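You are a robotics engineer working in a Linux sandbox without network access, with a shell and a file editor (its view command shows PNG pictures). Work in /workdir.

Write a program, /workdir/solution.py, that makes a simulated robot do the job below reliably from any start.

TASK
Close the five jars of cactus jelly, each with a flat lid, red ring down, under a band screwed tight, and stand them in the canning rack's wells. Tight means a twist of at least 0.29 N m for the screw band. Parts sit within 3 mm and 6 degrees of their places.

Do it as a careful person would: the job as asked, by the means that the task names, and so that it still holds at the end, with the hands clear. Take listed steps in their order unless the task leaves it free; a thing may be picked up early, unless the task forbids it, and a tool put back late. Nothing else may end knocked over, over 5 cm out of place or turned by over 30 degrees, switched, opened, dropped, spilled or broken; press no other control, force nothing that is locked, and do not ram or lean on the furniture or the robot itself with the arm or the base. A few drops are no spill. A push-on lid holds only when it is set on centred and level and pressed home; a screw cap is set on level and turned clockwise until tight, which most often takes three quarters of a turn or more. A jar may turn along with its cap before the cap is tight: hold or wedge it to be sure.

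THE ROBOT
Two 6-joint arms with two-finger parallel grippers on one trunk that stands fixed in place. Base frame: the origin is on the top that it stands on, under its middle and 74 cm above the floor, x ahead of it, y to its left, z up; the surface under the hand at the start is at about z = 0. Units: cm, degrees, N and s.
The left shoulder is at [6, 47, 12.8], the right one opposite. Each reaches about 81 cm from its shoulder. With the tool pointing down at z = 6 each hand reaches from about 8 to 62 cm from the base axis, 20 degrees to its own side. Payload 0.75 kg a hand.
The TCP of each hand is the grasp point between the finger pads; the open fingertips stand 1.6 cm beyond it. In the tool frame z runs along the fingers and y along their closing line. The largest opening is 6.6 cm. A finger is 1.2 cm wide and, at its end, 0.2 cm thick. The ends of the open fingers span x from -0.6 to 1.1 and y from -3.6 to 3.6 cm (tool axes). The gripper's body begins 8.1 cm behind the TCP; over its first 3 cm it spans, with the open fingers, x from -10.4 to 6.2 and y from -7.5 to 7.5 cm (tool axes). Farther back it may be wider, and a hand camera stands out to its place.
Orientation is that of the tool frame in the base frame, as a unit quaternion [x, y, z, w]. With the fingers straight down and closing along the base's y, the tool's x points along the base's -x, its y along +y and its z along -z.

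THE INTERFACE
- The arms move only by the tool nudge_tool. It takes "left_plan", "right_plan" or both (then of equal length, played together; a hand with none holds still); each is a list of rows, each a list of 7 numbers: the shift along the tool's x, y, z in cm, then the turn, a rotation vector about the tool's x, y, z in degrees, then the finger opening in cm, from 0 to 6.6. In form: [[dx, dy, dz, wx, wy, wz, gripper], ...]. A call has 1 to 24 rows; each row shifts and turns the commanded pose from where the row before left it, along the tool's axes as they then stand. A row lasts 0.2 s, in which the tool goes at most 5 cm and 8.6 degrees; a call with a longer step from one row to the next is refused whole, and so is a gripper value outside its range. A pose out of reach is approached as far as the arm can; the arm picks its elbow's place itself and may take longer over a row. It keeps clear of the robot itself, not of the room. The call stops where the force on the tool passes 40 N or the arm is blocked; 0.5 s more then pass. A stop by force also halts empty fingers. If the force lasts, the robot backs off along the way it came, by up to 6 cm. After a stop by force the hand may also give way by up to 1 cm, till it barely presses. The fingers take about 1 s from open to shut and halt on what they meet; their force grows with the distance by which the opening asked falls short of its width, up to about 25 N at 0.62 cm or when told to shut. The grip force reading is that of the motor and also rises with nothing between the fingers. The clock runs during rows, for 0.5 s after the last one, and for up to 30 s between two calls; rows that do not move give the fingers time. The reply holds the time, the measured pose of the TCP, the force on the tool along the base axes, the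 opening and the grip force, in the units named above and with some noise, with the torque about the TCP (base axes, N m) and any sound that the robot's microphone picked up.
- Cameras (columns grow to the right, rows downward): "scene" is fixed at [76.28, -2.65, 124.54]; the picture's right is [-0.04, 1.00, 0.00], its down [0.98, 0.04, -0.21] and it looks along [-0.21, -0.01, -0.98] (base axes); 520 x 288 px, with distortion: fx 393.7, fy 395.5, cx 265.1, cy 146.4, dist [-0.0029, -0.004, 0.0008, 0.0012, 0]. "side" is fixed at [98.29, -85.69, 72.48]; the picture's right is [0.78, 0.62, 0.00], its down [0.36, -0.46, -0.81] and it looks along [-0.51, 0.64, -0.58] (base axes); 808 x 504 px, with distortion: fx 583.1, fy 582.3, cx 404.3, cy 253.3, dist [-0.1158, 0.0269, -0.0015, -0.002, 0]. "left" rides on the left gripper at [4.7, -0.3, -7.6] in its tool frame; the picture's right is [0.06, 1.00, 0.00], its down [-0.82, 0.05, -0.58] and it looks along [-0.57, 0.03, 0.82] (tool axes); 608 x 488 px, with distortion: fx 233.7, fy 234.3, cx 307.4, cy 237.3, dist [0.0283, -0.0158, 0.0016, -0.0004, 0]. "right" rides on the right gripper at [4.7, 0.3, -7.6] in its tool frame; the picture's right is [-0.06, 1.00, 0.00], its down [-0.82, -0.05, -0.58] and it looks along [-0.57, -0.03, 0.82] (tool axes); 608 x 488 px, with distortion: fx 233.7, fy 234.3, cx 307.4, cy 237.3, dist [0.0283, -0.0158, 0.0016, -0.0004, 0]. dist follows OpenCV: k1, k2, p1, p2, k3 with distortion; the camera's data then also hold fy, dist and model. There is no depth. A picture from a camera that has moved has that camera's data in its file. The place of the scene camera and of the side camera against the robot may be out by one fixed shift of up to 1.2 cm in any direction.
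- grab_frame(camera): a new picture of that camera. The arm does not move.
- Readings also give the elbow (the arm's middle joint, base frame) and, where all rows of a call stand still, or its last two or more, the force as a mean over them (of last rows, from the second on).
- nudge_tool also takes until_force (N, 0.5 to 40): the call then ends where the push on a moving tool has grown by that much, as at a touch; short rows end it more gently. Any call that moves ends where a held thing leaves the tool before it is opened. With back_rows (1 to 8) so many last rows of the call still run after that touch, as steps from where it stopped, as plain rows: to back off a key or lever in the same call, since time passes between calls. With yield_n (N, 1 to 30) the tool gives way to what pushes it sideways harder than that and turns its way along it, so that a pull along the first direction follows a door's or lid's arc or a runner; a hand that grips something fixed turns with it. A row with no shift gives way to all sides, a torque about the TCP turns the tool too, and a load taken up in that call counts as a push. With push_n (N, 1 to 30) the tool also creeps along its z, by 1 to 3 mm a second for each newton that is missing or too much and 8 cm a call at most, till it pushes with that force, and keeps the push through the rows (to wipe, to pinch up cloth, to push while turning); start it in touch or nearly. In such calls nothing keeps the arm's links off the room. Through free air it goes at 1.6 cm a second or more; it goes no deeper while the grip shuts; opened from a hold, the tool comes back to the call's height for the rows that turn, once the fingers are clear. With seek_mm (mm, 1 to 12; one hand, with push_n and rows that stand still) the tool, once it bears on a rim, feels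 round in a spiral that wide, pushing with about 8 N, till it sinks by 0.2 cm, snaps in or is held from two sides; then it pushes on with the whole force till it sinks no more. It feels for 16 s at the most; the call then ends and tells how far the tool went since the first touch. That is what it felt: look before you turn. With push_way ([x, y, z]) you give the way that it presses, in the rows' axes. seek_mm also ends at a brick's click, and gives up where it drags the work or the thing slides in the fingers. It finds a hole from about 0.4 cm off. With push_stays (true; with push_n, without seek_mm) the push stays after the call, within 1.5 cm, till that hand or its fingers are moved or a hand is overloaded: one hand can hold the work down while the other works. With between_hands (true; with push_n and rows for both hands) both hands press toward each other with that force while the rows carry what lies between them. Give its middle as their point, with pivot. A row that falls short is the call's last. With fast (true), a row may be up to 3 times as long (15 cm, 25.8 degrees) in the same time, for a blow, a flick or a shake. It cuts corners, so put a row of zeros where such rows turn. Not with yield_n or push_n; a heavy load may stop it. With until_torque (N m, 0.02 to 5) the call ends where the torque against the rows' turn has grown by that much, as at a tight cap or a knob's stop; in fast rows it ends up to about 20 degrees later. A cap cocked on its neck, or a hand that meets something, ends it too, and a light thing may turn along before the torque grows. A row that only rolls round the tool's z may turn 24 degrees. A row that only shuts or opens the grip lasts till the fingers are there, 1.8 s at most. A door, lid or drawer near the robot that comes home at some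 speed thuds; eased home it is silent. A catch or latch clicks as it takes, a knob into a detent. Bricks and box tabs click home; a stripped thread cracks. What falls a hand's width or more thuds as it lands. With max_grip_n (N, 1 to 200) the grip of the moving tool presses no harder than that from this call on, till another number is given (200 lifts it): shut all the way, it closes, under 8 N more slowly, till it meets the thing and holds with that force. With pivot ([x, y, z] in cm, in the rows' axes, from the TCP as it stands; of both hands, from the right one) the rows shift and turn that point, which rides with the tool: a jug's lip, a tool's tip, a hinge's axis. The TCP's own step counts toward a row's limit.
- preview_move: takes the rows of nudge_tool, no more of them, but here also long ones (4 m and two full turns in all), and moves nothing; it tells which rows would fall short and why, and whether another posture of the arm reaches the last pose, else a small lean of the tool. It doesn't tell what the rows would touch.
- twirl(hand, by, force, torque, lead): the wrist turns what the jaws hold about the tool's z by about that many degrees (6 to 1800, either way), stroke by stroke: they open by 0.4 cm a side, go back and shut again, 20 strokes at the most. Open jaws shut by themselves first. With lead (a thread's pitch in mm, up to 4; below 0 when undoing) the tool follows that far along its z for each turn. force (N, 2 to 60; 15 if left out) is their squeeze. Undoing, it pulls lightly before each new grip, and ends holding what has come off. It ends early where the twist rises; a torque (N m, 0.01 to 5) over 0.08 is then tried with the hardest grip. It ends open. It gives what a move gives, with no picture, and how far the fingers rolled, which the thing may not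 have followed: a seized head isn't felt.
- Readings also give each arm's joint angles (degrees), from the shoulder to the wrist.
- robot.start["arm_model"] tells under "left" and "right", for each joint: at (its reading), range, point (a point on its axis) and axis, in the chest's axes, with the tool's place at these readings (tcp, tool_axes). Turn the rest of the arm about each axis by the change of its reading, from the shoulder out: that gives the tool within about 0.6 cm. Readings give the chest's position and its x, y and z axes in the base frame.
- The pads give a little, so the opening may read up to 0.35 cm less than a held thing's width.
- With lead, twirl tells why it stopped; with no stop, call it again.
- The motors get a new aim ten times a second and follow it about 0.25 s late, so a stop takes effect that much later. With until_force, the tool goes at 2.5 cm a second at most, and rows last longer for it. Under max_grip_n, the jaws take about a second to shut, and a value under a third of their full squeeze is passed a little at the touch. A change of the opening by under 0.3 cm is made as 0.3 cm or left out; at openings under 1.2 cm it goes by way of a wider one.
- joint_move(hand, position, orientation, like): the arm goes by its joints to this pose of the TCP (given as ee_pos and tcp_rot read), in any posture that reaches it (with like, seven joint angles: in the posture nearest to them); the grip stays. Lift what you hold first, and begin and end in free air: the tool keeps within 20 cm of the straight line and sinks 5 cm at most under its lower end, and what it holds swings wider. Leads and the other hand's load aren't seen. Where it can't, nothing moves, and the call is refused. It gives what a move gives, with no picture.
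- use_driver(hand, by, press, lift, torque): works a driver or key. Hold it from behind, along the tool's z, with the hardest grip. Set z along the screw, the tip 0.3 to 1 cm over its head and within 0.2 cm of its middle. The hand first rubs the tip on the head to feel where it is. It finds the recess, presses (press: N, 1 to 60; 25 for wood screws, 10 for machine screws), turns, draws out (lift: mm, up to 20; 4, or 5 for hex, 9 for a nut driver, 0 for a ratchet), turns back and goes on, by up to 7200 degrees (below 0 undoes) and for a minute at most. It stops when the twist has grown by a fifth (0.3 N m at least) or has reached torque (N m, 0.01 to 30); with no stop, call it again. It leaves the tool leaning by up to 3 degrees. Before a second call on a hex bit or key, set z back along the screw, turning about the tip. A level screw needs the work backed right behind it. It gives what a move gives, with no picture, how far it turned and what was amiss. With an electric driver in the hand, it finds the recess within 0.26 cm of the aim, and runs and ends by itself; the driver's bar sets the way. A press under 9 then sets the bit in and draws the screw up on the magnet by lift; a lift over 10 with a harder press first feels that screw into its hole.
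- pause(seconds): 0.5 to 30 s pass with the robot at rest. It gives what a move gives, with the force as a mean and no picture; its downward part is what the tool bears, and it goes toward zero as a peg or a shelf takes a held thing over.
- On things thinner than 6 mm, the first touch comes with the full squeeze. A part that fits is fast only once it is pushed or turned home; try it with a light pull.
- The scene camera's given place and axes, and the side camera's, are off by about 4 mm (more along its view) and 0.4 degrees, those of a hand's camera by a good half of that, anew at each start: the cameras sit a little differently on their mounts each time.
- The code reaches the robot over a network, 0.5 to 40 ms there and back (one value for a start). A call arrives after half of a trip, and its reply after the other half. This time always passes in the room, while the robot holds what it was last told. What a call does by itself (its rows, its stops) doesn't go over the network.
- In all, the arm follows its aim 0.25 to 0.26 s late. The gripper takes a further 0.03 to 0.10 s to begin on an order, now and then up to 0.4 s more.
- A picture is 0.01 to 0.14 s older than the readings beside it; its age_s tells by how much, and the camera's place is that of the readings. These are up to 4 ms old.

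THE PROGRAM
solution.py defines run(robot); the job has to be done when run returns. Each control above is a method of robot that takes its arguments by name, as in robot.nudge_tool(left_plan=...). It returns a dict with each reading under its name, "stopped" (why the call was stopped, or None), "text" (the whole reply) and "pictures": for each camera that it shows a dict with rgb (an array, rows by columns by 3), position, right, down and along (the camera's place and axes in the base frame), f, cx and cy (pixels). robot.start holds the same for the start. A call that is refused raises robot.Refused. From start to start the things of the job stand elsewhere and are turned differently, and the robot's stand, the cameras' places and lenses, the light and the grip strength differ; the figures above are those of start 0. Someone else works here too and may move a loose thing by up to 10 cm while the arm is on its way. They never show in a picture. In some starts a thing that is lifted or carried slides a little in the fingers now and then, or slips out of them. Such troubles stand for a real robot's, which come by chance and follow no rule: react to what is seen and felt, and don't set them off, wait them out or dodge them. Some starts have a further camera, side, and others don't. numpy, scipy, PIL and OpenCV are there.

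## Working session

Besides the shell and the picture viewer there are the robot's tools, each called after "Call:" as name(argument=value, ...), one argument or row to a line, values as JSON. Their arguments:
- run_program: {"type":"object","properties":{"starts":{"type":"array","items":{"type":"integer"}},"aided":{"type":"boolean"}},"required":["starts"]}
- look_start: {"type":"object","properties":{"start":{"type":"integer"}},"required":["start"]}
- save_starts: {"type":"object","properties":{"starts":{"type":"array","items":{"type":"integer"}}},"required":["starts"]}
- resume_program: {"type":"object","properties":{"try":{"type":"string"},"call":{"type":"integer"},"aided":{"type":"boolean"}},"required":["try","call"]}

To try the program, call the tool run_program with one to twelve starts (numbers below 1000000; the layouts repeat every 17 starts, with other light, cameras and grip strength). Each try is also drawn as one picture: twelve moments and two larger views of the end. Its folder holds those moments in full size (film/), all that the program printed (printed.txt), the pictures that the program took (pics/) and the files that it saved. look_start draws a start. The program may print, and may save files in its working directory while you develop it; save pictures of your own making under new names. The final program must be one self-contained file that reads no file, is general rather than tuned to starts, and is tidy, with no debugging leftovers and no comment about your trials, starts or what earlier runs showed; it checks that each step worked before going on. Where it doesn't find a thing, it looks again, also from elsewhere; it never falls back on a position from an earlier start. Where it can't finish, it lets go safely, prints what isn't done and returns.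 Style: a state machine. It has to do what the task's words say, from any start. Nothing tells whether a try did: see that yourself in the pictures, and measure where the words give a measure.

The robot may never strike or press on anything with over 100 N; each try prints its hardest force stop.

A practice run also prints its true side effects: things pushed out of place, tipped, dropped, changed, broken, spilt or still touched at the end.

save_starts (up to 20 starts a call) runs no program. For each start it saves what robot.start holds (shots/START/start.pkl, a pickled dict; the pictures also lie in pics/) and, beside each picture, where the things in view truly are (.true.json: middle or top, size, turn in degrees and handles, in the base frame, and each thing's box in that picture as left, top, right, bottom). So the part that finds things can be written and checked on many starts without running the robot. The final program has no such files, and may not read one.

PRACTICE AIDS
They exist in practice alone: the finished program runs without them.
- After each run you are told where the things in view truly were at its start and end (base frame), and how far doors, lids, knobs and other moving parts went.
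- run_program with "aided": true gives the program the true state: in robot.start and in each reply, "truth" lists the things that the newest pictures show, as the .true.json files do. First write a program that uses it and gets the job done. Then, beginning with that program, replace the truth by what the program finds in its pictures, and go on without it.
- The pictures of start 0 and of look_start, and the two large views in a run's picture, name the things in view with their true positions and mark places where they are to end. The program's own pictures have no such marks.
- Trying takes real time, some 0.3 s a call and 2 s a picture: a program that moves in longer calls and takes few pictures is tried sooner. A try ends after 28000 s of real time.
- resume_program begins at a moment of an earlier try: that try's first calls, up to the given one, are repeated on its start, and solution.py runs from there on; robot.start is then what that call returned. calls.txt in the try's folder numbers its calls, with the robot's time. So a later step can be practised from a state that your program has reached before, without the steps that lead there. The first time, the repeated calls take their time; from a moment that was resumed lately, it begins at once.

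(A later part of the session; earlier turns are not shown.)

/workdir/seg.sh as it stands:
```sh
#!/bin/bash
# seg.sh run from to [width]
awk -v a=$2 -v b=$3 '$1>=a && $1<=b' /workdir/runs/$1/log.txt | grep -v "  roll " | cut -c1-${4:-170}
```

```bash
cd /workdir && sed -n 215,500p src/f_job.py
```

```text
                tell(self, "new", jar)  # DEV
                self.room.learn(jar)

    def lying_in(self, shot, kind, taken):
        shot = shot.copy()
        for jar in (*taken, *self.loose("jar")):
            shot.hide_ahead(jar.outline(), 3)
        return lying_jars_in(shot, kind, self.room.floor)

    def search(self, arm):
        """Looks over an arm's side of the top, from place after place, till all its parts are known."""
        fixture, kinds = self.domain(arm)
        for ahead, outward in SEARCH:
            if max(map(self.missing, kinds)) > 0:
                place = fixture.world([ahead, outward * np.sign(arm.shoulder[1]), USUAL_TOP[kinds[0]] - 1])
                if shot := self.make_way_for(arm).try_view(place, 22, 10 if ahead > -20 else -4, yaw=self.change):
                    self.notice(shot, kinds)

    def calibrate(self, arm):
        """Learns the errors of an arm's readings, and where its parts are. Gives the rack's turn."""
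        room, (fixture, kinds) = self.room, self.domain(arm)
        axes = turn(UP, arm.facing(fixture.origin))
        middle = at_height(arm.shoulder, USUAL_TOP[kinds[0]]) + min(apart(arm.shoulder, fixture.origin), 45) * axes[:, 0]
        shots = [arm.view(middle + axes @ [ahead, aside, 0], *pose, study_fingers=True) for ahead, aside, *pose in VIEWS]
        for shot in shots:
            room.hide_card(shot)
        adjust(arm, shots, kinds)
        rack = room.rack
        for distance, pitch in ((24, 25), (20, 46)):
            shot = arm.view(at_height(rack.origin, WELL_HEIGHT), distance, pitch)
            rack = find_rack(shot, rack, 4.0)
            for k, well in wells_in(shot, rack).items():
                arm.note(shot, ("well", k), wells_of(rack)[k] - rack.origin + room.rack.origin, well)
        places = arm.model.calibrate()
        wells = {key[1]: at for key, at in places.items() if key[0] == "well"}
        if len(wells) < 3:
            raise Trouble("the rack's wells are not seen")
        log("calibrated", arm.hand, len(arm.model.sightings), arm.model.error, arm.model.fitness, len(wells), rack.yaw)  # DEV
        arm.park()
        for key, at in places.items():
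            if key[0] in kinds:
                room.learn(Part(key[0], at))
        return rack_through(wells, np.ones(len(wells)), rack).yaw

    def examine(self, shot, part, reach=2.5):
        """Finds a part again in a picture from close by. Where it is gone, notes what is seen instead."""
        found = locate_tilted(shot, locate(shot, part.kind, part.centre, part.normal, reach, 0.6 * reach, 8.0))
        self.room.forget(part)
        tell(self, "examine", found)  # DEV
        if seen_well(found) and abs(found.centre[2] - part.centre[2]) < 1.8:
            if reach < 2 or kind_by_colour(shot, found.centre, found.normal) in (part.kind, None):
                return self.room.learn(found)
        self.notice(shot, ("jar",) if part.kind == "jar" else ("lid", "band"))
        raise Trouble(f"the {part.kind} is not where it was")

    def measure_hold(self, arm, shot):
        """Finds how a part sits in the fingers, where it may have slid or swivelled, and masks it in the picture."""
        (p, r), held, fits = shot.tool, arm.held, []
        guess = held.moved(p, r)
        searches = [partial(locate_held, shot, held, 0.6, 6), partial(locate_held, shot, held, 1.5, 36)]
        if held.kind in ("lid", "band"):
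            searches.insert(0, lambda: locate(shot, held.kind, guess.centre, guess.normal, 1.2, 0.8, 10.0).moved(-r.T @ p, r.T))
        for search in searches:
            found = search()
            log("hold", found.kind, "q %.2f %.2f" % (found.quality, found.shown), "moved", r @ (found.centre - held.centre), "%.1f" % angle_between(found.normal, held.normal), "w", arm.width, arm.read("finger_force"), "ahead/up", ((r @ (found.centre - HEEL)) @ np.array([cross(r[:, 1], UP), UP]).T), arm.touches(found))  # DEV
            unmoved = size(found.centre - held.centre) < 0.35 and angle_between(found.normal, held.normal) < 4
            fits += [found] if seen_well(found, 0.45 if arm.load else 0.22 if unmoved else 0.34) and arm.touches(found) else []
            if fits and fits[-1].quality > 0.45:
                break
        if fits:
            arm.held = max(fits, key=lambda fit: fit.quality - 0.07 * size(fit.centre - held.centre)
                           - 0.002 * angle_between(fit.normal, held.normal))
            tell(self, "hold", arm.held.moved(p, r))  # DEV
            shot.hide(arm.held.moved(p, r).outline(), 4)
        return bool(fits)

    def check_hold(self, arm):
        shot = arm.look()
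        if not (arm.gripping and (self.measure_hold(arm, shot) or arm.load)):
            raise Trouble(f"the {arm.held.kind} does not sit in the fingers as it should")
        return shot

    def top_in(self, shot, reach):
        """The top of the jar in work, if a picture shows it standing within this reach of its last place."""
        jar, others = self.work, [*self.stowed.values(), *self.loose("jar")]
        self.room.hide_card(shot)
        tops = [top for top in parts_in(shot, ("band",) if jar.tight else KINDS, jar.centre[2] + 0.4)
                if abs(top.centre[2] - jar.centre[2]) < 2.5 and apart(top.centre, jar.centre) < reach
                and all(apart(top.centre, other.centre) > 5 for other in others)]
        return min(tops, key=lambda top: apart(top.centre, jar.centre), default=None)

    def top_of_work(self, arm):
        """The part that is uppermost on the jar in work, and the picture that shows it."""
        jar = self.work
        for distance, pitch in ((15, 20), (26, 15)):
            shot = arm.view(jar.centre, distance, pitch, yaw=self.change)
            if top := self.top_in(shot, 12):
                log("work shows", top.kind, "off %.2f rise %.2f lean %.1f" % (apart(top.centre, jar.centre), top.centre[2] - jar.centre[2], top.lean))  # DEV
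                tell(self, "top", top)  # DEV
                return top, shot
        jar.lost = True
        raise Trouble("the jar in work is not seen")

    def place_work(self, at, lost=False):
        """Takes note of where the jar in work stands. An open one that is off the mat is to be fetched anew."""
        jar = self.work
        jar.centre, jar.normal, jar.lost = at_height(at, self.room.floor(at) + JAR_HEIGHT), UP, lost
        self.room.forget(jar)
        self.room.parts.append(jar)
        if jar.top == "jar" and not lost and self.room.mat.inside(at, MAT_SIZE) < 2.5:
            self.work = None

    # ------------------------------------------------------------ planning

    def room_for(self, arm, part, grip, spare=()):
        """How much room an arm has in a grip, and on the last bit of the way to it."""
        postures = [arm.posture(grip.point, part.centre + stop, grip.r) for stop in grip.stops]
        return min(-np.inf if q is None else min(arm.room_at(q, (part, *spare)), arm.ease(q)) for q in postures)

    def best_grip(self, arm, parts, grips, spare=(), enough=0.75 * BERTH):
        """The first of these parts and its grips that has enough room, or else the one with the most."""
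        tried = []
        for part in parts:
            for grip in grips(part):
                tried.append((self.room_for(arm, part, grip, spare), part, grip))
                if tried[-1][0] > enough:
                    return part, grip
        gap, part, grip = max(tried, key=lambda option: option[0], default=(-1, None, None))
        log("  ! little room", arm.hand, "%.2f" % gap)  # DEV
        if gap < -min(0.1 * self.setbacks, 0.4):
            raise Trouble(f"the {arm.hand} hand has no room to take the next part" if tried else "a part is missing")
        return part, grip

    def jar_in(self, well):
        return Part("closed jar", at_height(wells_of(self.room.rack)[well], RACK_FLOOR + CLOSED_HEIGHT))

    def waiting_jars(self):
        """The open jars in the order in which they are taken: those that crowd the rack go first."""
        return sorted(self.loose("jar"), key=lambda jar: apart(jar.centre, self.room.rack.origin))

    def gaps_round(self, jar):
        """By arm and pitch, the room in each grip on a closed jar: to the card, each well's jar and each waiting jar."""
        others, tables = [*map(self.jar_in, range(WELLS)), *self.waiting_jars()], {}
        for arm, pitch in itertools.product((self.left, self.right), ROOT_PITCHES):
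            table = [np.full(1 + len(others), -np.inf)]
            for grip in root_grips(arm.facing(jar.centre), pitch):
                postures = [arm.posture(grip.point, jar.centre + stop, grip.r) for stop in grip.stops]
                if all(q is not None for q in postures):
                    points = np.vstack([arm.bulk(q) for q in postures])
                    gaps = [self.room.card_distance(points) - 0.5, *(other.distance(points).min() + 0.3 for other in others)]
                    table.append(np.minimum(gaps, min(map(arm.ease, postures))))
            tables[arm, pitch] = np.array(table)
        return tables

    def plan(self, closed_jar=None, stands_in=None):
        """The least crowded way to fill the rack, as moves: the cost, the well, the arm and its pitch.

        A jar that neither arm can take all the way is handed over in a well that both reach."""
        free, waiting = set(range(WELLS)) - set(self.stowed), 1 + WELLS + np.arange(len(self.waiting_jars()))
        places = {well: self.gaps_round(self.jar_in(well)) for well in free}
        places["station"] = self.gaps_round(Part("closed jar", self.station + CLOSED_HEIGHT * UP))
        places["here"] = self.gaps_round(closed_jar) if closed_jar else places["station"]

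        @cache
        def move(source, well, filled):
            standing = [0, *(1 + k for k in (*self.stowed, *filled)), *waiting[len(filled):]]
            costs = {way: 0.15 + 0.3 * (way[1] / 70) ** 6 + 0.6 * (source == "here") * self.tried.count((well, *way))
                     + sum(crowding(places[end][way][:, standing].min(1).max()) for end in (source, well)) for way in places[well]}
            way = min(costs, key=costs.get)
            return 0.0 if source == "here" and well == stands_in else costs[way], well, *way

        def filling(well, filled):
            source = "station" if filled else "here"
            ways = [[move(source, well, filled)]] + [[move(source, via, filled), move(via, well, filled)] for via in free - filled - {well, stands_in if not filled else None}]
            return min(ways, key=cost)

        plan = min(([step for n, well in enumerate(order) for step in filling(well, frozenset(order[:n]))]
                    for order in itertools.permutations(free)), key=cost)
        log("plan", [("%.2f" % c, w, a.hand[0], int(p)) for c, w, a, p in plan])  # DEV
        return plan

    def room_to_deliver(self, arm, spot, pitch):
        jar = Part("jar", spot + JAR_HEIGHT * UP)
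        return max(self.room_for(arm, jar, grip, self.room.parts) for grip in neck_grips(arm.facing(spot), pitch)[:5])

    def station_cost(self, spot):
        if self.left.posture(PAD, spot + 17 * UP, attitude(self.left.facing(spot))) is None:
            return np.inf
        lids = sorted(apart(lid.centre, spot) for lid in self.loose("lid")) + [np.inf] * 2
        gaps = [2 * (lids[0] - 6.5), lids[1] - 10.5, max(self.room_to_deliver(self.right, spot, pitch) for pitch in (45, 50, 55))]
        return crowding(np.array(gaps)).sum() + 0.1 * len(self.bands_near(spot))

    def bands_near(self, spot):
        return [band for band in self.loose("band") if apart(band.centre, spot) < 8.5]

    def free_spot(self, arm):
        """The spot of an arm's mat or board with the most room round it."""
        fixture, extent, room, reach = (self.room.mat, MAT_SIZE, 11.0, 42) if arm is self.left else (self.room.board, BOARD_SIZE, 18.0, 48)
        spots = fixture.world(box(*np.outer(np.array(extent) / 2 - 4.6, [-1, 1]), (MAT_TOP, MAT_TOP)))
        others = [self.station, self.station + 2 * EY, self.room.rack.origin, *(part.middle for part in self.room.parts)]
        return max(spots, key=lambda spot: min(room, *(apart(spot, at) for at in others)) - 0.03 * abs(apart(spot, arm.shoulder) - reach))

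    def carrying_attitude(self, arm, place):
        """The tool's axes for setting down what it holds, from the side that has room; a jar may lean a little for reach."""
        held, options = arm.held, []
        level = levelled(arm.pose[1], held)
        yaw, top = arm.facing(place) - bearing(cross(level[:, 1], UP)), Part(held.kind, place + BULK[held.kind][1] * UP)
        for lean, off in itertools.product((0, 3, 6) if arm.load else (0,), (*YAWS, 40, -40)):
            grip = Grip(held.centre, 0 * UP, turn(UP, yaw + off) @ turn(level[:, 1], -lean) @ level)
            with arm.unladen():
                options.append((min(self.room_for(arm, top, grip, [self.work]), 0.75 * BERTH) - 0.2 * lean, grip.r))
        return max(options, key=lambda option: option[0])[1]

    # ------------------------------------------------------------ getting ready

    def survey(self):
        for arm in (self.right, self.left):
            arm.park()
        self.room.fit(self.scene(), [arm.shoulder for arm in self.arms])
        yaws = [self.calibrate(arm) for arm in self.arms]
        if apart(self.room.rack_in(self.scene()).origin, self.room.rack.origin) > 1.0:
            raise Trouble("the rack has been moved")
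        self.room.rack = Spot(*self.room.rack.origin[:2], yaws[-1])
        log("rack", self.room.rack.origin, yaws)  # DEV
        for arm in (self.right, self.left):
            self.search(arm)
        return self.choose_station

    def choose_station(self):
        """The jars are closed near the corner of the mat that both hands reach; the mat keeps them from turning."""
        corner = np.array([3.8, 3.8, 0.0]) - np.array([*MAT_SIZE, 0.0]) / 2
        spots = [self.room.mat.world(corner + [x, y, MAT_TOP]) for x in (0, 1.5, 3.5, 6) for y in (0, 2)]
        self.station = min(spots, key=self.station_cost)
        log("station", self.station, len(self.room.parts))  # DEV
        return self.draw_rack if max(move[0] for move in self.plan()) > 1.0 else self.next_step

    def draw_rack(self):
        """Where a well is beyond the easy reach of both hands, the empty rack is drawn a little nearer."""
        room, rack = self.room, self.room.rack

        def drawn(ring):
            return Spot(*(rack.origin + DRAW_BY * unit(at_height(ring - rack.origin, 0)))[:2], rack.yaw)

        def cost_after(ring):
            room.rack = drawn(ring)
            blocked = max(room.mat.inside(room.rack.origin, MAT_SIZE), room.board.inside(room.rack.origin, BOARD_SIZE)) > -RACK_RADIUS
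            moves, room.rack = [(np.inf,)] if blocked else self.plan(), rack
            return cost(moves)

        ring = Part("well", min(wells_of(rack), key=cost_after))
        goal = drawn(ring.centre)
        hooks = [(arm, grip) for arm in self.arms for grip in ring_hooks(unit(goal.origin - rack.origin), arm.facing(ring.centre))]
        arm, grip = max(hooks, key=lambda hook: min(self.room_for(hook[0], ring, hook[1], [rack]), BERTH))
        self.make_way_for(arm).fingers(0.0)
        above, *sweep = ring.centre + grip.stops
        arm.travel(grip.point, above, grip.r, exact=0.2)
        for at, step in zip(sweep, (0.6, 0.25, 0.5, 0.8)):
            arm.put(grip.point, at, step=step)
            log("draw", arm.pose[0] + arm.pose[1] @ grip.point - at, arm.read("contact_force"))  # DEV
        arm.open()
        room.rack = find_rack(arm.view(at_height(goal.origin, WELL_HEIGHT), 26, 25), goal, 4.0)
        log("drawn", room.rack.origin - rack.origin, room.rack.yaw - rack.yaw, room.rack.origin)  # DEV
        if apart(room.rack.origin, goal.origin) > DRAW_BY / 2:
            raise Trouble("the rack has not come along")
        return self.next_step

    def next_step(self):
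        """Goes on with the jar in work, or else makes room for the next one and fetches it."""
        if self.work:
            return self.find_work if self.work.lost else self.inspect_closed_jar if self.work.tight else self.inspect_station
        if len(self.stowed) == WELLS:
            return self.finish
        for jar in sorted(self.loose("lying jar"), key=lambda jar: -jar.middle[1]):
            if not self.loose("jar") or jar.middle[1] > self.room.rack.origin[1] - RACK_RADIUS:
                return partial(self.stand_up, jar)
        if not self.loose("jar"):
            return self.look_for_jars
        if self.left.held and self.left.held.kind == "band":
            return self.put_aside
        for band in self.bands_near(self.station):
            if not self.left.held:
                return partial(self.take_band, band, self.put_aside)
        crowded = any(apart(lid.centre, self.station) < 14 for lid in self.loose("lid"))
        return self.take_lid if crowded and not self.left.held else self.take_jar

    def set_down(self, arm, spot):
```

```bash
cd /workdir && sed -n 500,800p src/f_job.py
```

```text
    def set_down(self, arm, spot):
        """Stands what an arm holds on a spot and takes the hand away. Gives the part as it then stands."""
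        def top(r):
            return spot - UP * ((np.vstack([arm.held.outline(), FINGER]) - arm.held.centre) @ r[2]).min()

        kind, r = arm.held.kind, self.carrying_attitude(arm, spot)
        arm.travel(arm.held.centre, top(r) + 3 * UP, r)
        if kind != "closed jar" and self.measure_hold(arm, arm.look()):
            r = self.carrying_attitude(arm, spot)
        arm.put(arm.held.centre, top(r) + 0.6 * UP, r, step=0.8, exact=0.2)
        arm.put(arm.held.centre, top(r) + (0.1 - 0.09 * arm.load) * UP, step=0.25, learn=False)
        self.leave(arm, spot)
        return Part(kind, spot + BULK[kind][1] * UP)

    def leave(self, arm, spot=None):
        """Lets go of what has been set down, and takes the fingers off it the way they came."""
        held, load, ahead = arm.held, arm.load, unit(cross(arm.aim[1][:, 1], UP))
        if load:
            arm.load = 0.0
            arm.shift(0.1 * UP, learn=False)
        arm.let_go(2.0 if held.kind == "band" else OPEN)
        if held.kind == "closed jar":
            arm.shift(0.2 * ahead + 0.2 * UP, step=0.3, exact=0.2)
        if held.kind == "lid":
            arm.shift(-min(0.4, arm.pose[0][2] + arm.pose[1][2] @ HEEL - self.room.floor(arm.pose[0])) * UP, step=0.3, learn=False)
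        arm.shift(1.5 * (ahead if held.kind == "lid" else UP), step=0.5, learn=False)
        arm.shift((3.8 if held.kind == "closed jar" else 3.2) * UP, step=0.9)
        if held.kind != "band" and arm.fingers(5.6, force=LID_SQUEEZE) > 5.9:
            arm.held, arm.load = held, load
            if load:
                arm.fingers(5.0)
            raise Trouble(f"the {held.kind} has stayed in the fingers")
        if load:
            self.place_work(spot)
            arm.open()

    def put_aside(self):
        self.room.learn(self.set_down(self.make_way_for(self.left), self.free_spot(self.left)))
        return self.next_step

    # ------------------------------------------------------------ the open jar

    def look_for_jars(self):
        self.search(self.right)
        if not self.loose("jar") and not self.loose("lying jar"):
            raise Trouble("no further jar is seen")
        return self.next_step

    def find_work(self):
        """The jar in work has fallen or has been moved. Looks where it was last, then over the whole top."""
        if self.left.held:
            return self.put_aside
        jar, kind = self.work, "lying closed jar" if self.work.strokes else "lying jar"
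        places = sorted([at_height(jar.centre, 4), *box((22, 62), (-54, 54), (4, 4), 20)], key=lambda place: apart(place, jar.centre))
        for arm in sorted(self.arms, key=lambda arm: arm is not self.busy):
            for place in [place for place in places if place is places[0] or 25 < apart(place, arm.shoulder) < 64]:
                shot = self.make_way_for(arm).try_view(place, 25, 8, yaw=self.change)
                if shot and (top := self.top_in(shot, np.inf)):
                    jar.top = top.kind
                    self.place_work(top.centre)
                    return self.next_step
                for lying in self.lying_in(shot, kind, [*self.stowed.values(), *self.loose("lying jar")]) if shot else ():
                    tell(self, "found", lying)  # DEV
                    self.room.forget(jar)
                    self.work = jar if jar.strokes else None
                    return partial(self.stand_up, self.room.learn(lying))
        raise Trouble("the jar in work is not found")

    def examine_lying(self, shot, jar, reach):
        found = locate_lying(shot, jar.kind, jar.middle, bearing(jar.normal), self.room.floor(jar.middle), reach)
        tell(self, "lying", found)  # DEV
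        self.room.forget(jar)
        if not seen_well(found, 0.33) or reach > 1 and mouth_shows(shot, found) < mouth_shows(shot, Part(jar.kind, found.foot, -found.normal)):
            raise Trouble("the lying jar is not where it was")
        return self.room.learn(found)

    def stand_up(self, jar):
        """The nearer hand takes a lying jar by its neck if that is bare and has room round it, or else by its body."""
        arm = min(self.arms, key=lambda arm: apart(arm.shoulder, jar.middle))
        if arm.held:
            return self.put_aside
        self.make_way_for(arm).open()
        jar = self.examine_lying(arm.view(jar.middle - 3 * heading(arm.facing(jar.middle)), 22, 3, yaw=self.change), jar, 2.0)
        if jar.kind == "lying jar" and any(self.room_for(arm, jar, grip) > 0 for grip in mouth_grips(jar)):
            return partial(self.raise_by_neck, arm, jar)
        if any(self.room_for(arm, jar, grip) > 0 for grip in body_grips(jar)):
            return partial(self.take_by_body, arm, jar)
        self.roll_clear(arm, jar)
        raise Trouble("the fingers had no room round the lying jar")

    def roll_clear(self, arm, jar):
        def room_after(way):
            rolled = jar.moved(ROLL_BY * way, np.eye(3))
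            return max(self.room_for(arm, rolled, grip, [jar]) for grip in body_grips(rolled))

        way = max(cross(UP, jar.normal), cross(jar.normal, UP), key=room_after)
        arm.fingers(0.0)
        grip = self.best_grip(arm, [jar], lambda jar: rolling_pushes(jar, way, arm.facing(jar.middle)))[1]
        above, *sweep = jar.centre + grip.stops
        arm.travel(PAD, above, grip.r, exact=0.2)
        for at, step in zip(sweep, (0.6, 0.15, 0.6)):
            arm.put(PAD, at, step=step)
        tell(self, "rolled", jar, True)  # DEV
        self.room.forget(jar)

    def raise_by_neck(self, arm, jar):
        """The jar is held lightly and swivels as its neck is raised. Then it is gripped and stood on the board or the mat."""
        grip = self.best_grip(arm, [jar], mouth_grips)[1]
        arm.travel(WAIST, jar.centre - 3.5 * jar.normal - 7.5 * grip.r[:, 2], grip.r, exact=0.15)
        jar = self.examine_lying(arm.look(), jar, 1.0)
        grip, spot = self.best_grip(arm, [jar], mouth_grips)[1], self.free_spot(arm) if arm is self.right else self.station
        above, *slide, neck = jar.centre + grip.stops + self.change / 60 * grip.r[:, 1]
        arm.put(WAIST, above, grip.r, step=1.0)
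        others = [other.outline()[:, 2].max() for other in self.room.of_kind("jar", "closed jar", "lying jar") if other is not jar]
        ways = raisings(jar, grip, at_height(spot, max([2.5, *others]) + JAR_HEIGHT + 0.5), arm.facing(spot))
        way = max(ways, key=lambda way: min(arm.room_along(WAIST, way, [jar]), 0.6))
        log("way", arm.room_along(WAIST, way, [jar]), [(at, round(bearing(r[:, 2]))) for at, r in way], to_vector(grip.r @ attitude(bearing(jar.normal)).T))  # DEV
        for at, exact in zip([*slide, neck], (0.06, 0.08, None, None)):
            arm.put(WAIST, at, step=0.35, exact=exact)
            log("at", arm.pose[0] + arm.pose[1] @ WAIST - at, arm.read("contact_force"), arm.q)  # DEV
        if arm.fingers(5.0, force=SWIVEL_SQUEEZE) < 5.8:
            raise Trouble("the fingers have missed the jar's neck")
        self.room.forget(jar)
        for at, r in way[:3]:
            arm.put(WAIST, at, r, step=0.4, spin_step=2.5, learn=False)
            log("w", arm.width, arm.read("finger_force"), arm.pose[0] + arm.pose[1] @ WAIST - at)  # DEV
        arm.fingers(4.5)
        arm.load = JAR_WEIGHT
        arm.put(WAIST, *way[3], step=0.4, spin_step=2.5, learn=False)
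        self.work = Work(way[3][0])
        arm.hold(Part("jar", way[3][0] + MOUTH_GRIP * UP), JAR_WEIGHT)
        self.check_hold(arm)
        for at, r in way[4:]:
            arm.put(WAIST, at, r, step=1.2, spin_step=5.0)
        self.set_down(arm, spot)
        return self.next_step

    def take_by_body(self, arm, jar):
        grip = self.best_grip(arm, [jar], body_grips)[1]
        log("grip", to_vector(attitude(bearing(jar.normal)).T @ grip.r), (grip.stops[0] - grip.offset) @ jar.normal, self.room_for(arm, jar, grip))  # DEV
        arm.travel(BLADE, jar.centre + grip.stops[0], grip.r, exact=0.12)
        jar = self.examine_lying(arm.look(), jar, 1.0)
        *behind, halfway, along, middle = jar.centre + grip.stops[1:] + self.change / 150 * grip.r[:, 1]
        for at, step in zip(behind, (0.7, 0.35)):
            arm.put(BLADE, at, step=step, exact=0.06)
        arm.put(BLADE, halfway, step=0.35, exact=0.12)
        foot = locate(arm.look(), "jar's foot", jar.foot, -jar.normal, 0.9, 0.6, 5.0)
        log("foot", (foot.centre - jar.foot) @ turn(UP, bearing(jar.normal)), foot.quality, foot.shown)  # DEV
        tell(self, "    ", jar)  # DEV
        if not seen_well(foot, 0.25):
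            arm.put(BLADE, behind[-1], step=0.5)
            raise Trouble("the fingers have pushed the lying jar along")
        for at in (along, middle):
            arm.put(BLADE, at, step=0.35)
        if arm.fingers(5.0) < 5.9:
            raise Trouble("the fingers have missed the lying jar")
        tell(self, "gripped", jar, True)  # DEV
        self.room.forget(jar)
        self.work = self.work or Work(jar.middle)
        arm.hold(Part("closed jar" if self.work.strokes else "jar", jar.centre, jar.normal), JAR_WEIGHT)
        arm.shift(3 * UP, step=0.6)
        return partial(self.bring_jar, arm)

    def upend(self, arm, spot):
        """Sets a jar that is held across the fingers on the edge of its foot, and lets it swivel upright round that edge."""
        def grips(_):
            for pitch, off in itertools.product((56, 62, 50), YAWS):
                grip = Grip(BLADE, -BODY_GRIP * UP, attitude(arm.facing(spot) + off, pitch))
                edge, slant = 3.0 * grip.ahead - height * UP, angle_between(grip.r @ held.normal, UP)
                arc = [edge + turn(grip.r[:, 1], slant * k / 3) @ (grip.offset - edge) for k in (3, 2, 1, 0)]
                grip.stops = [arc[0] + 2.5 * UP, *arc, arc[-1] + 3.3 * grip.r[:, 2], arc[-1] + 3.3 * grip.r[:, 2] + 7.5 * UP]
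                yield grip

        held, height = arm.held, BULK[arm.held.kind][1]
        jar = Part(held.kind, spot + height * UP)
        with arm.unladen():
            grip = self.best_grip(arm, [jar], grips)[1]
        above, *arc, beyond_it, clear = jar.centre + grip.stops
        arm.travel(BLADE, above, grip.r, exact=0.2)
        tell(self, "slanted", arm.carried, True)  # DEV
        arm.put(BLADE, arc[0] - 0.3 * UP, step=0.35, learn=False)
        arm.load = 0.0
        arm.fingers(5.0, force=SWIVEL_SQUEEZE)
        for at in arc[1:]:
            arm.put(BLADE, at - 0.2 * UP, step=0.3, learn=False)
            log("swivel", arm.pose[0] + arm.pose[1] @ BLADE - at, arm.read("contact_force"), arm.width, arm.read("finger_force"))  # DEV
            tell(self, "swivel", jar, True)  # DEV
        arm.let_go()
        self.place_work(spot)
        arm.put(BLADE, beyond_it, step=0.4, learn=False)
        arm.put(BLADE, clear, step=0.6)
        tell(self, "upright", jar, True)  # DEV

    def take_jar(self):
        arm = self.make_way_for(self.right)
        rooms = {pitch: min(self.room_to_deliver(arm, self.station, pitch), BERTH) for pitch in (45, 40, 50, 55, 60)}
        pitches = sorted(rooms, key=lambda pitch: -rooms[pitch])[:3]

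        def grips(jar):
            return [grip for pitch in pitches for grip in neck_grips(arm.facing(jar.centre) + self.change, pitch)]

        arm.open()
        jar = self.best_grip(arm, self.waiting_jars(), grips)[0]
        shot = arm.view(jar.centre, 18, 22, yaw=self.change)
        self.notice(shot, ("jar",))
        jar, grip = self.best_grip(arm, [self.examine(shot, self.room.at(jar))], grips)
        arm.travel(WAIST, jar.centre - 2 * grip.ahead + 4 * UP, grip.r, exact=0.15)
        jar = self.examine(arm.look(), jar, 1.2)
        arm.put(WAIST, jar.centre + 1.7 * UP, step=0.7, exact=0.06)
        arm.put(WAIST, jar.centre + 0.3 * UP, step=0.35, exact=0.1)
        arm.put(WAIST, jar.centre + grip.offset, step=0.3)
        log("at", arm.pose[0] + arm.pose[1] @ WAIST - jar.centre - grip.offset, arm.read("contact_force"))  # DEV
        if arm.fingers(5.0) < 5.8:
            raise Trouble("the fingers have missed the jar's neck")
        self.room.forget(jar)
        self.work = Work(jar.centre)
        arm.hold(Part("jar", jar.centre), JAR_WEIGHT)
        arm.shift(3 * UP, step=1.0)
        self.check_hold(arm)
        return partial(self.bring_jar, arm)

    def bring_jar(self, arm, back=False):
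        """Stands a jar on the station, or back on the board where the right hand can't take it there."""
        across = arm.held.normal[2] > -0.2
        back = arm is self.right and (back or across or self.work.strokes)
        spot = self.free_spot(arm) if back else self.station
        if across:
            self.upend(arm, spot)
        else:
            self.set_down(arm, spot)
        if not back and not self.work.strokes:
            self.setbacks = 0
        return self.next_step

    # ------------------------------------------------------------ closing it

    def inspect_station(self):
        """Sees how far the jar in work has got, and whether the last part sits right."""
        arm, jar = self.make_way_for(self.left), self.work
        if not arm.held:
            arm.open()
        top, shot = self.top_of_work(arm)
        off = apart(top.centre, jar.centre)
        if off > 3:
            self.place_work(top.centre)
            return self.next_step
        rise = top.centre[2] - jar.centre[2]
        if KINDS.index(top.kind) > KINDS.index(jar.top):
            self.setbacks = 0
        jar.top, held = top.kind, arm.held and arm.held.kind
        if top.kind == "jar":
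            rim = self.room.floor(top.centre) + JAR_HEIGHT
            jar.centre = top.centre if abs(top.centre[2] - rim) < 0.4 and top.lean < 3 else locate(
                shot, "jar", on_plane(shot, top.centre, rim), UP, 0.6, 0.3, 2.0).centre
            return {None: self.take_lid, "lid": self.set_lid}.get(held, self.put_aside)
        if top.kind == "lid":
            if rise < 0.3 and off < 0.8:
                jar.centre, off = at_height(top.centre, jar.centre[2]), 0.0
            if off < 0.3 and top.lean < 4:
                return {None: self.take_band, "band": self.set_band}.get(held, self.put_aside)
            return self.put_aside if held else partial(self.nudge_lid if off > 0.3 and self.setbacks < 3 else self.take_lid, top)
        if held:
            return self.put_aside
        bare = colour_shares(shot, top.centre, top.normal, [0.6, 1.4, 2.1])[0] > 0.3
        if not jar.strokes and (bare or top.lean > 6 or off > 0.8):
            return partial(self.take_band, top)
        jar.centre = at_height(top.centre, jar.centre[2])
        if rise > 0.75:
            jar.tight, jar.twists = False, []
        return self.inspect_closed_jar if jar.tight else partial(self.tighten, top)

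    def choose(self, kind, part, grips):
        """The given part, or else the loose one nearest to the station, and a grip on it."""
        self.make_way_for(self.left).open()
        if part is None and not self.loose(kind):
            self.search(self.left)
        parts = [part] if part else sorted(self.loose(kind), key=lambda part: apart(part.centre, self.station))
        return self.best_grip(self.left, parts, grips, self.under(part))

    def under(self, part):
        """The jar that a part lies on, if any."""
        return [self.work] if part and self.work and apart(part.centre, self.work.centre) < 4 else []

    def recheck(self, part, reach=2.5):
        """Looks at a lid or band from where the hand is. One that lies on the jar is not a loose part."""
        shot = self.left.look()
        if self.under(part):
            found = locate_tilted(shot, locate(shot, part.kind, part.centre, part.normal, 1.2, 0.8, 8.0))
            return found if seen_well(found) else part
        return self.examine(shot, part, reach)

    def take_lid(self, lid=None):
        def grips(lid):
            """A lid that lies askew on the jar is best taken along the way that it has strayed."""
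            normal, height = lid.normal if lid.lean > 4 else UP, max(lid.centre[2] - self.room.floor(lid.centre), 0.36)
            if self.under(lid):
                strayed = wrap(2 * (bearing(self.work.centre - lid.centre) - arm.facing(lid.centre))) / 2
                yield from itertools.islice(lid_grips(arm.facing(lid.centre) + strayed, normal, 0.8), 4)
            yield from lid_grips(arm.facing(lid.centre) + self.change, normal, 0.36 if self.under(lid) else height)

        arm = self.left
```

```bash
cd /workdir && sed -n 800,1097p src/f_job.py
```

```text
        arm = self.left
        lid, grip = self.choose("lid", lid, grips)
        arm.travel(HEEL, lid.centre + 3.2 * UP, grip.r)
        lid = self.recheck(lid)
        grip = self.best_grip(arm, [lid], grips, self.under(lid))[1]
        at, beyond_it = lid.centre + grip.offset, 1.7 * unit(cross(grip.r[:, 1], lid.normal))
        arm.put(HEEL, at + beyond_it + 1.6 * UP, grip.r, step=1.0, exact=0.1)
        arm.put(HEEL, at + beyond_it, step=0.5, exact=0.1)
        arm.put(HEEL, at, step=0.4)
        log("at", arm.pose[0] + arm.pose[1] @ HEEL - at, arm.read("contact_force"))  # DEV
        if not 6.0 < arm.fingers(5.6, force=LID_SQUEEZE) < 6.4:
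            log("w", arm.width)  # DEV
            arm.open()
            arm.put(HEEL, at + beyond_it, step=0.4)
            raise Trouble("the fingers have missed the lid")
        self.room.forget(lid)
        arm.hold(lid)
        arm.shift(3 * UP, step=1.0)
        if 1.2 < lid.centre[2] - self.room.floor(lid.centre) < 2.2:
            self.room.learn(Part("puck", lid.foot))
        self.check_hold(arm)
        return self.set_lid if self.work else self.next_step

    def nudge_lid(self, lid):
        """A lid that overhangs the rim is pushed toward the middle with the shut fingertips, till it drops into its seat."""
        def pushes(lid):
            for way, pitch in itertools.product((inward, -inward), (0, 10)):
                grip = Grip(PAD, jar.centre - lid.centre - 0.45 * UP, attitude(bearing(way), pitch - 10 * (way is not inward)))
                tips = box((TIP_FRONT, TIP_BACK), (0, 0), (TIP_Z, TIP_Z)) - PAD
                home, out = 3.4 + (tips @ grip.r.T @ inward).max(), apart(lid.centre, jar.centre) + 0.8
                grip.stops = [grip.offset - (home + off) * inward + up * UP for off, up in ((out, 3), (out, 0), (0, 0), (1, 0), (1, 4))]
                yield grip

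        arm, jar, inward = self.left, self.work, unit(at_height(self.work.centre - lid.centre, 0))
        arm.fingers(0.0)
        grip = self.best_grip(arm, [lid], pushes, [jar])[1]
        above, *push = lid.centre + grip.stops
        arm.travel(PAD, above, grip.r, exact=0.1)
        for at, step, exact in zip(push, (0.6, 0.15, 0.4, 0.8), (0.08, 0.1, None, None)):
            arm.put(PAD, at, step=step, exact=exact)
            log("nudge", arm.pose[0] + arm.pose[1] @ PAD - at, arm.read("contact_force"))  # DEV
        self.setbacks += 1
        return self.inspect_station

    def over_jar(self, kind):
        """Brings the held part over the jar, and measures both; the jar shows a top of this kind."""
        arm, top = self.left, self.work.centre
        r = self.carrying_attitude(arm, top)
        ahead = 1.5 if kind == "lid" else 5.0 - 0.115 * angle_between(r[:, 2], -UP)
        arm.travel(arm.held.centre, top + 4.2 * UP + ahead * cross(r[:, 1], UP), r, exact=0.2)
        expected = top + (kind == "lid") * LID_RISE * UP
        found = locate(self.check_hold(arm), kind, expected, UP, 1.0, 0.4, 2.0)
        log("under it", found.centre - top, "q %.2f %.2f" % (found.quality, found.shown))  # DEV
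        if found.quality < 0.42 or found.shown < 0.12 or abs(found.centre[2] - expected[2]) > 0.35:
            raise Trouble("the jar is not where it was")
        self.work.centre = at_height(found.centre, top[2])

    def lower_on_jar(self, height, above, beside=0.0):
        """Levels the held part a little above the jar, and lowers it till its top is this much higher than the rim."""
        arm, top = self.left, self.work.centre + beside + height * UP
        arm.put(arm.held.centre, top + (above + 0.5) * UP, levelled(arm.aim[1], arm.held), step=0.8)
        arm.put(arm.held.centre, top + above * UP, step=0.25, exact=0.05)
        log("above", arm.carried.centre - top - above * UP)  # DEV
        arm.put(arm.held.centre, top, step=0.3, learn=False)
        log("lowered", arm.carried.centre - top, arm.read("contact_force"))  # DEV

    def set_lid(self):
        arm = self.left
        self.over_jar("jar")
        self.lower_on_jar(LID_RISE + 0.1, 1.4)
        self.leave(arm)
        return self.inspect_station

    def take_band(self, band=None, then=None):
        def grips(band):
            return band_grips(arm.facing(band.centre) + self.change, band.normal)

        arm = self.left
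        band, grip = self.choose("band", band, grips)
        arm.travel(PAD, band.centre + 4.5 * UP + 0.5 * grip.ahead, grip.r)
        band = self.recheck(band)
        arm.opening = 2.6
        grip = self.best_grip(arm, [band], grips, self.under(band))[1]
        arm.travel(PAD, band.centre + grip.offset + 2 * band.normal, grip.r, (band, *self.under(band)), exact=0.12)
        arm.put(PAD, band.centre + grip.offset, step=0.6, exact=0.08)
        if not 0.4 < arm.fingers(0.0) < 1.3:
            log("w", arm.width)  # DEV
            raise Trouble("the fingers have missed the band's wall")
        self.room.forget(band)
        arm.hold(band)
        arm.shift(3 * UP, step=1.0)
        self.check_hold(arm)
        return then or (self.inspect_station if self.under(band) else self.set_band)

    def set_band(self):
        """A band fits the lid closely. Where its wall comes to rest on the lid, it is lifted and tried a little to one side."""
        arm = self.left
        for beside in (0 * UP, 0 * UP, *0.13 * spokes(UP, 3)):
            self.over_jar("lid")
            self.lower_on_jar(BAND_RISE, 0.8, beside)
            self.check_hold(arm)
            log("set", beside, arm.carried.centre - self.work.centre, "%.1f" % arm.carried.lean, arm.read("contact_force"))  # DEV
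            if arm.carried.foot[2] + 3.45 * np.sin(arm.carried.lean * RADIAN) < self.work.centre[2] + LID_RISE - 0.22:
                self.leave(arm)
                return self.inspect_station
            arm.shift(1.6 * UP, step=0.5, learn=False)
        raise Trouble("the band catches on the lid")

    def tighten(self, band):
        """One stroke of the wrist. Where the fingertips have slid on a band that is down, they take a firmer hold."""
        jar = self.work
        if jar.strokes >= MOST_STROKES:
            jar.tight, self.slack_bands = True, self.slack_bands + 1
            return self.inspect_closed_jar
        down = jar.strokes > 0 and band.centre[2] - jar.centre[2] < 0.65
        jar.wedged = down and not jar.wedged and (len(jar.twists) > 2 or jar.strokes > 3)
        stroke = (WedgedStroke if jar.wedged else Stroke)(self.left, band, jar, self.feel)
        stroke.press()
        stroke.turn(15 if down else 30)
        stroke.lift()
        log("twists" + " wedged" * jar.wedged, np.array(jar.twists), self.feel.free_twist, self.feel.offset)  # DEV
        jar.tight = twist_of(jar.twists) > TIGHT + 0.03
        if jar.tight:
            print(f"Band {len(self.stowed) + 1} has taken a twist of {twist_of(jar.twists):.2f} N m.")
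        return self.inspect_station

    # ------------------------------------------------------------ standing it in the rack

    def take_closed_jar(self, well, arm, pitch):
        self.tried.append((well, arm, pitch))
        self.make_way_for(arm).open()
        self.check_rack(arm, well)
        jar = self.work.closed
        grip = self.best_grip(arm, [jar], lambda jar: root_grips(arm.facing(jar.centre), pitch), (self.work, self.room.rack))[1]
        self.lift_closed_jar(arm, grip, pitch)
        return partial(self.stow, arm, well, pitch)

    def right_closed_jar(self):
        """A closed jar that leans is taken along its own axis, from whichever side has room, and stood up."""
        jar, stops = self.work.closed, ((0.0, 0.0), (0.0, 5.0), (-6.0, 10.0))
        ways = [(arm, grip, pitch) for arm, pitch, yaw in itertools.product(self.arms, (44, 32, 54), range(0, 360, 72))
                for grip in root_grips(yaw, pitch, jar.normal, stops)]
        rooms = [min(self.room_for(arm, jar, grip, [self.work]), BERTH) - 0.3 * self.tried.count((arm, pitch)) for arm, grip, pitch in ways]
        arm, grip, pitch = ways[int(np.argmax(rooms))]
        log("askew", arm.hand, pitch, grip.r[:, 2], max(rooms))  # DEV
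        if max(rooms) < -0.4:
            raise Trouble("the closed jar leans where no hand has room to take it")
        self.tried.append((arm, pitch))
        self.make_way_for(arm).open()
        self.lift_closed_jar(arm, grip, pitch)
        return partial(self.bring_jar, arm)

    def lift_closed_jar(self, arm, grip, pitch):
        jar = self.work.closed
        up, clear = jar.normal, max(jar.normal @ grip.r @ (ROOT - PAD), 0.0)
        for back, rise, reach, spare in ((6.0, 5.0, 2.0, []), (0.07 * (pitch - 30), max(2.5, 0.15 * pitch - 6.8), 0.8, [self.work])):
            arm.travel(ROOT, jar.centre - back * grip.ahead + (clear + rise) * up, grip.r, spare, exact=0.15)
            band = locate(arm.look(), "band", jar.centre, up, reach, 0.4 * reach, 2.0)
            log("closed", band.centre - jar.centre, "q %.2f %.2f" % (band.quality, band.shown))  # DEV
            if not seen_well(band):
                raise Trouble("the closed jar is not where it was")
            jar.centre = band.centre
        arm.put(ROOT, jar.centre + (clear + 0.3) * up, step=0.7, exact=0.06)
        arm.put(ROOT, jar.centre + 0.3 * up, step=0.35, exact=0.1)
        arm.put(ROOT, jar.centre + grip.offset, step=0.3)
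        log("at", arm.pose[0] + arm.pose[1] @ ROOT - jar.centre - grip.offset, arm.read("contact_force"))  # DEV
        if not 5.9 < arm.fingers(5.0) < 6.5:
            log("w", arm.width)  # DEV
            raise Trouble("the fingers have missed the closed jar")
        self.room.forget(self.work)
        arm.hold(jar, JAR_WEIGHT)
        arm.held.centre -= EY * arm.held.centre[1]
        arm.shift(4.2 * unit(up + UP), step=0.6)

    def check_rack(self, arm, well):
        """Measures the rack from where the hand will come to this well; if it has been moved, finds it again."""
        room, free = self.room, [k for k in range(WELLS) if k not in self.stowed]
        for distance, pitch, yaw in ((19, 35, 0), (22, 40, 15), (16, 45, -15)):
            shot = arm.view(wells_of(room.rack)[well], distance, pitch, yaw=yaw + self.change)
            for jar in (self.work, *self.stowed.values()):
                shot.hide_ahead(jar.outline(), 3)
            wells = wells_in(shot, room.rack, free)
            if well in wells or len(wells) > 2:
                break
        else:
            self.move_rack(find_rack(arm.view(at_height(room.rack.origin, WELL_HEIGHT), 30, 20), room.rack, 11.0))
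            raise Trouble("the well is not where it was")
        before = wells_of(room.rack)[well]  # DEV
        self.move_rack(rack_through({k: ring.centre for k, ring in wells.items()},
                                    [ring.quality * (2 if k == well else 1) for k, ring in wells.items()], room.rack))
        log("well", well, wells_of(room.rack)[well], "moved", wells_of(room.rack)[well] - before, well in wells and wells[well].centre - wells_of(room.rack)[well], {k: round(float(w.quality), 2) for k, w in wells.items()})  # DEV

    def move_rack(self, rack):
        self.room.rack = rack
        for well, jar in self.stowed.items():
            jar.centre = self.jar_in(well).centre

    def stow(self, arm, well, pitch):
        """The jar hides its ring from the camera, so the hand feels whether it goes in, and tries beside if not."""
        ring, foot = wells_of(self.room.rack)[well], arm.held.foot
        with arm.unladen():
            grip = self.best_grip(arm, [self.jar_in(well)], lambda jar: root_grips(arm.facing(ring), pitch), [self.room.rack])[1]
        arm.travel(foot, ring + 3.2 * UP, levelled(grip.r, arm.held), exact=0.25)
        for ahead, aside in ((0.1, 0), (0.6, 0), (-0.35, 0), (0.1, 0.55), (0.1, -0.55), (1.1, 0)):
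            beside = ahead * grip.ahead + aside * cross(UP, grip.ahead)
            arm.put(foot, ring + beside + 0.8 * UP, step=0.5, exact=0.07)
            arm.put(foot, ring + beside - 1.5 * UP, step=0.3, learn=False)
            if -0.7 < arm.carried.foot[2] - ring[2] < -0.3:
                arm.shift(-0.7 * UP, step=0.3, learn=False)
            log("probe", beside, "foot", arm.carried.foot - ring, "F", arm.read("contact_force"), arm.width)  # DEV
            if arm.carried.foot[2] < ring[2] - 0.7:
                break
            if arm.carried.foot[2] > ring[2] + 0.5:
                raise Trouble("something is in the way above the ring")
            arm.put(foot, ring + beside + 0.8 * UP, step=0.5, learn=False)
        else:
            raise Trouble("the jar does not go into its ring")
        spot = at_height(ring + beside + np.clip(arm.carried.foot - ring - beside, -0.2, 0.2), RACK_FLOOR)
        arm.put(foot, spot - 0.2 * UP, step=0.3, learn=False)
        log("down", arm.carried.foot - spot, "F", arm.read("contact_force"))  # DEV
        self.leave(arm, spot)
        return self.inspect_closed_jar

    def inspect_closed_jar(self):
        """Sees where the closed jar stands. Once it is in its well, looks over the station for the next."""
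        band = self.top_of_work(self.busy)[0]
        self.work.normal = band.normal if band.lean > 6 else UP
        self.work.centre = band.centre - (CLOSED_HEIGHT - JAR_HEIGHT) * self.work.normal
        if band.lean > 6:
            self.setbacks += 1
            return self.right_closed_jar if self.setbacks <= MOST_SETBACKS else self.finish
        stands_in = next((well for well in range(WELLS) if apart(band.centre, self.jar_in(well).centre) < 1.0
                          and abs(band.centre[2] - self.jar_in(well).centre[2]) < 0.5), None)
        well, arm, pitch = self.plan(self.work.closed, stands_in)[0][1:]
        if well != stands_in:
            return partial(self.take_closed_jar, well, arm, pitch)
        self.stowed[well] = self.room.learn(self.jar_in(well))
        self.work, self.tried, self.setbacks = None, [], 0
        if len(self.stowed) < WELLS:
            self.notice(self.busy.view(self.station, 26, 20), ("lid", "band"))
        return self.next_step

    # ------------------------------------------------------------ troubles, and the end

    def recover(self, trouble):
        print("Trouble:", trouble)
        self.troubles, self.setbacks = self.troubles + 1, self.setbacks + 1
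        if HALT: return None  # DEV
        if self.troubles > MOST_TROUBLES + 3 or self.setbacks > MOST_SETBACKS + 3:
            for arm in self.arms:
                arm.release()
            return self.report
        return self.regroup

    def regroup(self):
        """Gets the hands clear, finds out what they still hold, and picks the job up from there."""
        for arm in self.arms:
            if arm.held and not arm.gripping:
                if arm.held.kind not in ("lid", "band") and self.work:
                    self.place_work(arm.carried.middle, lost=True)
                arm.held, arm.load = None, 0.0
            arm.withdraw()
        given_up = self.troubles > MOST_TROUBLES or self.setbacks > MOST_SETBACKS
        for arm in self.arms:
            if arm.held and arm.held.kind not in ("lid", "band"):
                self.work = self.work or Work(arm.carried.centre)
                arm.load = JAR_WEIGHT
                return partial(self.bring_jar, arm, self.setbacks > 2)
        if self.left.held and (given_up or self.setbacks > 3):
            return self.put_aside
        if given_up:
            return self.finish
        if self.station is None:
            return self.survey
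        return self.next_step if self.work and (self.work.lost or self.work.tight) else self.take_stock

    def take_stock(self):
        if self.work:
            self.work.top = self.top_of_work(self.make_way_for(self.left))[0].kind
        for arm in self.arms:
            self.search(arm)
        return self.next_step

    def finish(self):
        if self.left.held:
            self.put_aside()
        for arm in (self.busy, *self.arms):
            arm.park()
        return self.report

    def report(self):
        undone = WELLS - len(self.stowed)
        print(f"Not done: {undone} of the jars do not stand closed in the rack." if undone else "All jars stand closed in the rack.")
        if self.slack_bands:
            print(f"Not done: {self.slack_bands} of the bands did not reach the twist that counts as tight.")


class Feel:
```

```bash
cd /workdir && ./seg.sh 095_start225 615 750 190 | head -90
```

```text
624 hold jar q 0.47 0.40 moved [-0.33 -0.38  0.14] 1.5 w 6.17 28.8 ahead/up [-1.96  2.27] True
624 hold jar [38.27 10.15 13.63] lean 1.8 q 0.47 0.40 
633 == next_step t 950 real 1592
633 == inspect_station t 950 real 1592
636 work shows jar off 0.35 rise 0.12 lean 1.7
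636 top jar [38.72 10.81 10.72] lean 1.7 q 0.79 1.00 
636 == take_lid t 958 real 1602
638 examine lid [50.31 36.8   1.62] lean 0.3 q 0.68 1.00 
645 at [ 0.55 -0.26  0.41] [ 8.  -3.   2.7]
646   ! stop 646 ['left_ee_pos: [52.2, 36.03, 2.83]', 'left_contact_force: [-0.1, -0.2, -0.3]', 'left_gripper_width: 5.55', 'left_elbow: [21.19, 43.31, 39.1]', "left joints allow a turn abou
646 Trouble: stopped in row 1 (left hand): the held thing left the tool
646 == regroup t 972 real 1626
648 == take_stock t 975 real 1631
650 work shows jar off 0.01 rise -0.02 lean 1.8
650 top jar [38.72 10.8  10.7 ] lean 1.8 q 0.79 1.00 
650 == next_step t 978 real 1635
650 == inspect_station t 978 real 1635
652 work shows jar off 0.04 rise -0.03 lean 2.1
652 top jar [38.73 10.78 10.69] lean 2.1 q 0.81 1.00 
652 == take_lid t 980 real 1638
654 examine lid [49.84 36.76  1.57] lean 0.6 q 0.74 1.00 
661 at [ 0.59 -0.17  0.42] [ 8.2 -0.8  3.5]
662 w 5.67
664 Trouble: the fingers have missed the lid
664 == regroup t 995 real 1665
665 == take_stock t 997 real 1669
667 work shows jar off 0.03 rise 0.01 lean 1.4
667 top jar [38.71 10.8  10.7 ] lean 1.4 q 0.74 1.00 
667 == next_step t 1000 real 1673
667 == inspect_station t 1000 real 1673
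669 work shows jar off 0.06 rise 0.00 lean 1.4
669 top jar [38.69 10.82 10.69] lean 1.4 q 0.77 1.00 
669 == take_lid t 1002 real 1676
671 examine lid [49.49 36.74  1.65] lean 0.2 q 0.67 1.00 
680 at [0.45 0.04 0.43] [ 8.7 -1.6  2.7]
681 w 5.98
683 Trouble: the fingers have missed the lid
683 == regroup t 1018 real 1704
684 == take_stock t 1020 real 1707
686 work shows jar off 0.04 rise 0.03 lean 1.6
686 top jar [38.73 10.8  10.72] lean 1.6 q 0.73 1.00 
686 == next_step t 1024 real 1711
686 == inspect_station t 1024 real 1711
688 work shows jar off 0.05 rise 0.08 lean 1.9
688 top jar [38.73 10.8  10.77] lean 1.9 q 0.78 1.00 
688 == take_lid t 1025 real 1713
690 examine lid [49.46 36.61  1.57] lean 0.5 q 0.80 1.00 
697 at [ 0.5  -0.46  0.36] [ 7.1 -3.   3.2]
698 w 5.61
700 Trouble: the fingers have missed the lid
700 == regroup t 1040 real 1740
701 == take_stock t 1042 real 1744
703 work shows jar off 0.03 rise -0.01 lean 1.2
703 top jar [38.71 10.81 10.76] lean 1.2 q 0.79 1.00 
703 == next_step t 1046 real 1748
703 == inspect_station t 1046 real 1748
705 work shows jar off 0.03 rise -0.07 lean 1.2
705 top jar [38.7  10.81 10.7 ] lean 1.2 q 0.80 1.00 
705 == take_lid t 1048 real 1750
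707 examine lid [48.89 36.52  1.6 ] lean 0.4 q 0.69 1.00 
712 at [0.26 0.21 0.43] [ 7.5 -0.3  2.2]
714   ! stop 714 ['left_ee_pos: [49.72, 36.12, 4.77]', 'left_contact_force: [-1.1, 1.2, 0.0]', 'left_gripper_width: 5.49', 'left_elbow: [17.11, 42.41, 40.9]', "left joints allow a turn about
714 Trouble: stopped in row 4 (left hand): the held thing left the tool
714 == regroup t 1060 real 1772
716 == take_stock t 1063 real 1775
718 work shows jar off 0.03 rise -0.03 lean 2.2
718 top jar [38.71 10.79 10.68] lean 2.2 q 0.83 1.00 
722 new lid [48.28 35.98  1.4 ] lean 0.5 q 0.49 1.00 
722 == next_step t 1074 real 1787
722 == inspect_station t 1074 real 1787
724 work shows jar off 0.03 rise -0.01 lean 1.9
724 top jar [38.71 10.78 10.69] lean 1.9 q 0.82 1.00 
724 == take_lid t 1077 real 1791
726 examine lid [48.17 36.24  1.6 ] lean 0.3 q 0.71 1.00 
731 at [ 0.56 -0.19  0.37] [ 7.6 -1.8  3.9]
732 w 5.49
734 Trouble: the fingers have missed the lid
734 == regroup t 1091 real 1816
735 == take_stock t 1093 real 1819
737 work shows jar off 0.05 rise 0.03 lean 1.5
737 top jar [38.7  10.83 10.72] lean 1.5 q 0.77 1.00 
737 == next_step t 1096 real 1823
737 == inspect_station t 1096 real 1823
739 work shows jar off 0.04 rise -0.02 lean 2.0
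739 top jar [38.73 10.82 10.68] lean 2.0 q 0.79 1.00 
739 == take_lid t 1098 real 1826
741 examine lid [47.61 36.41  1.6 ] lean 0.4 q 0.72 1.00 
746 at [0.76 0.03 0.44] [ 8.8 -0.2  3.5]
747 w 5.74
749 Trouble: the fingers have missed the lid
```

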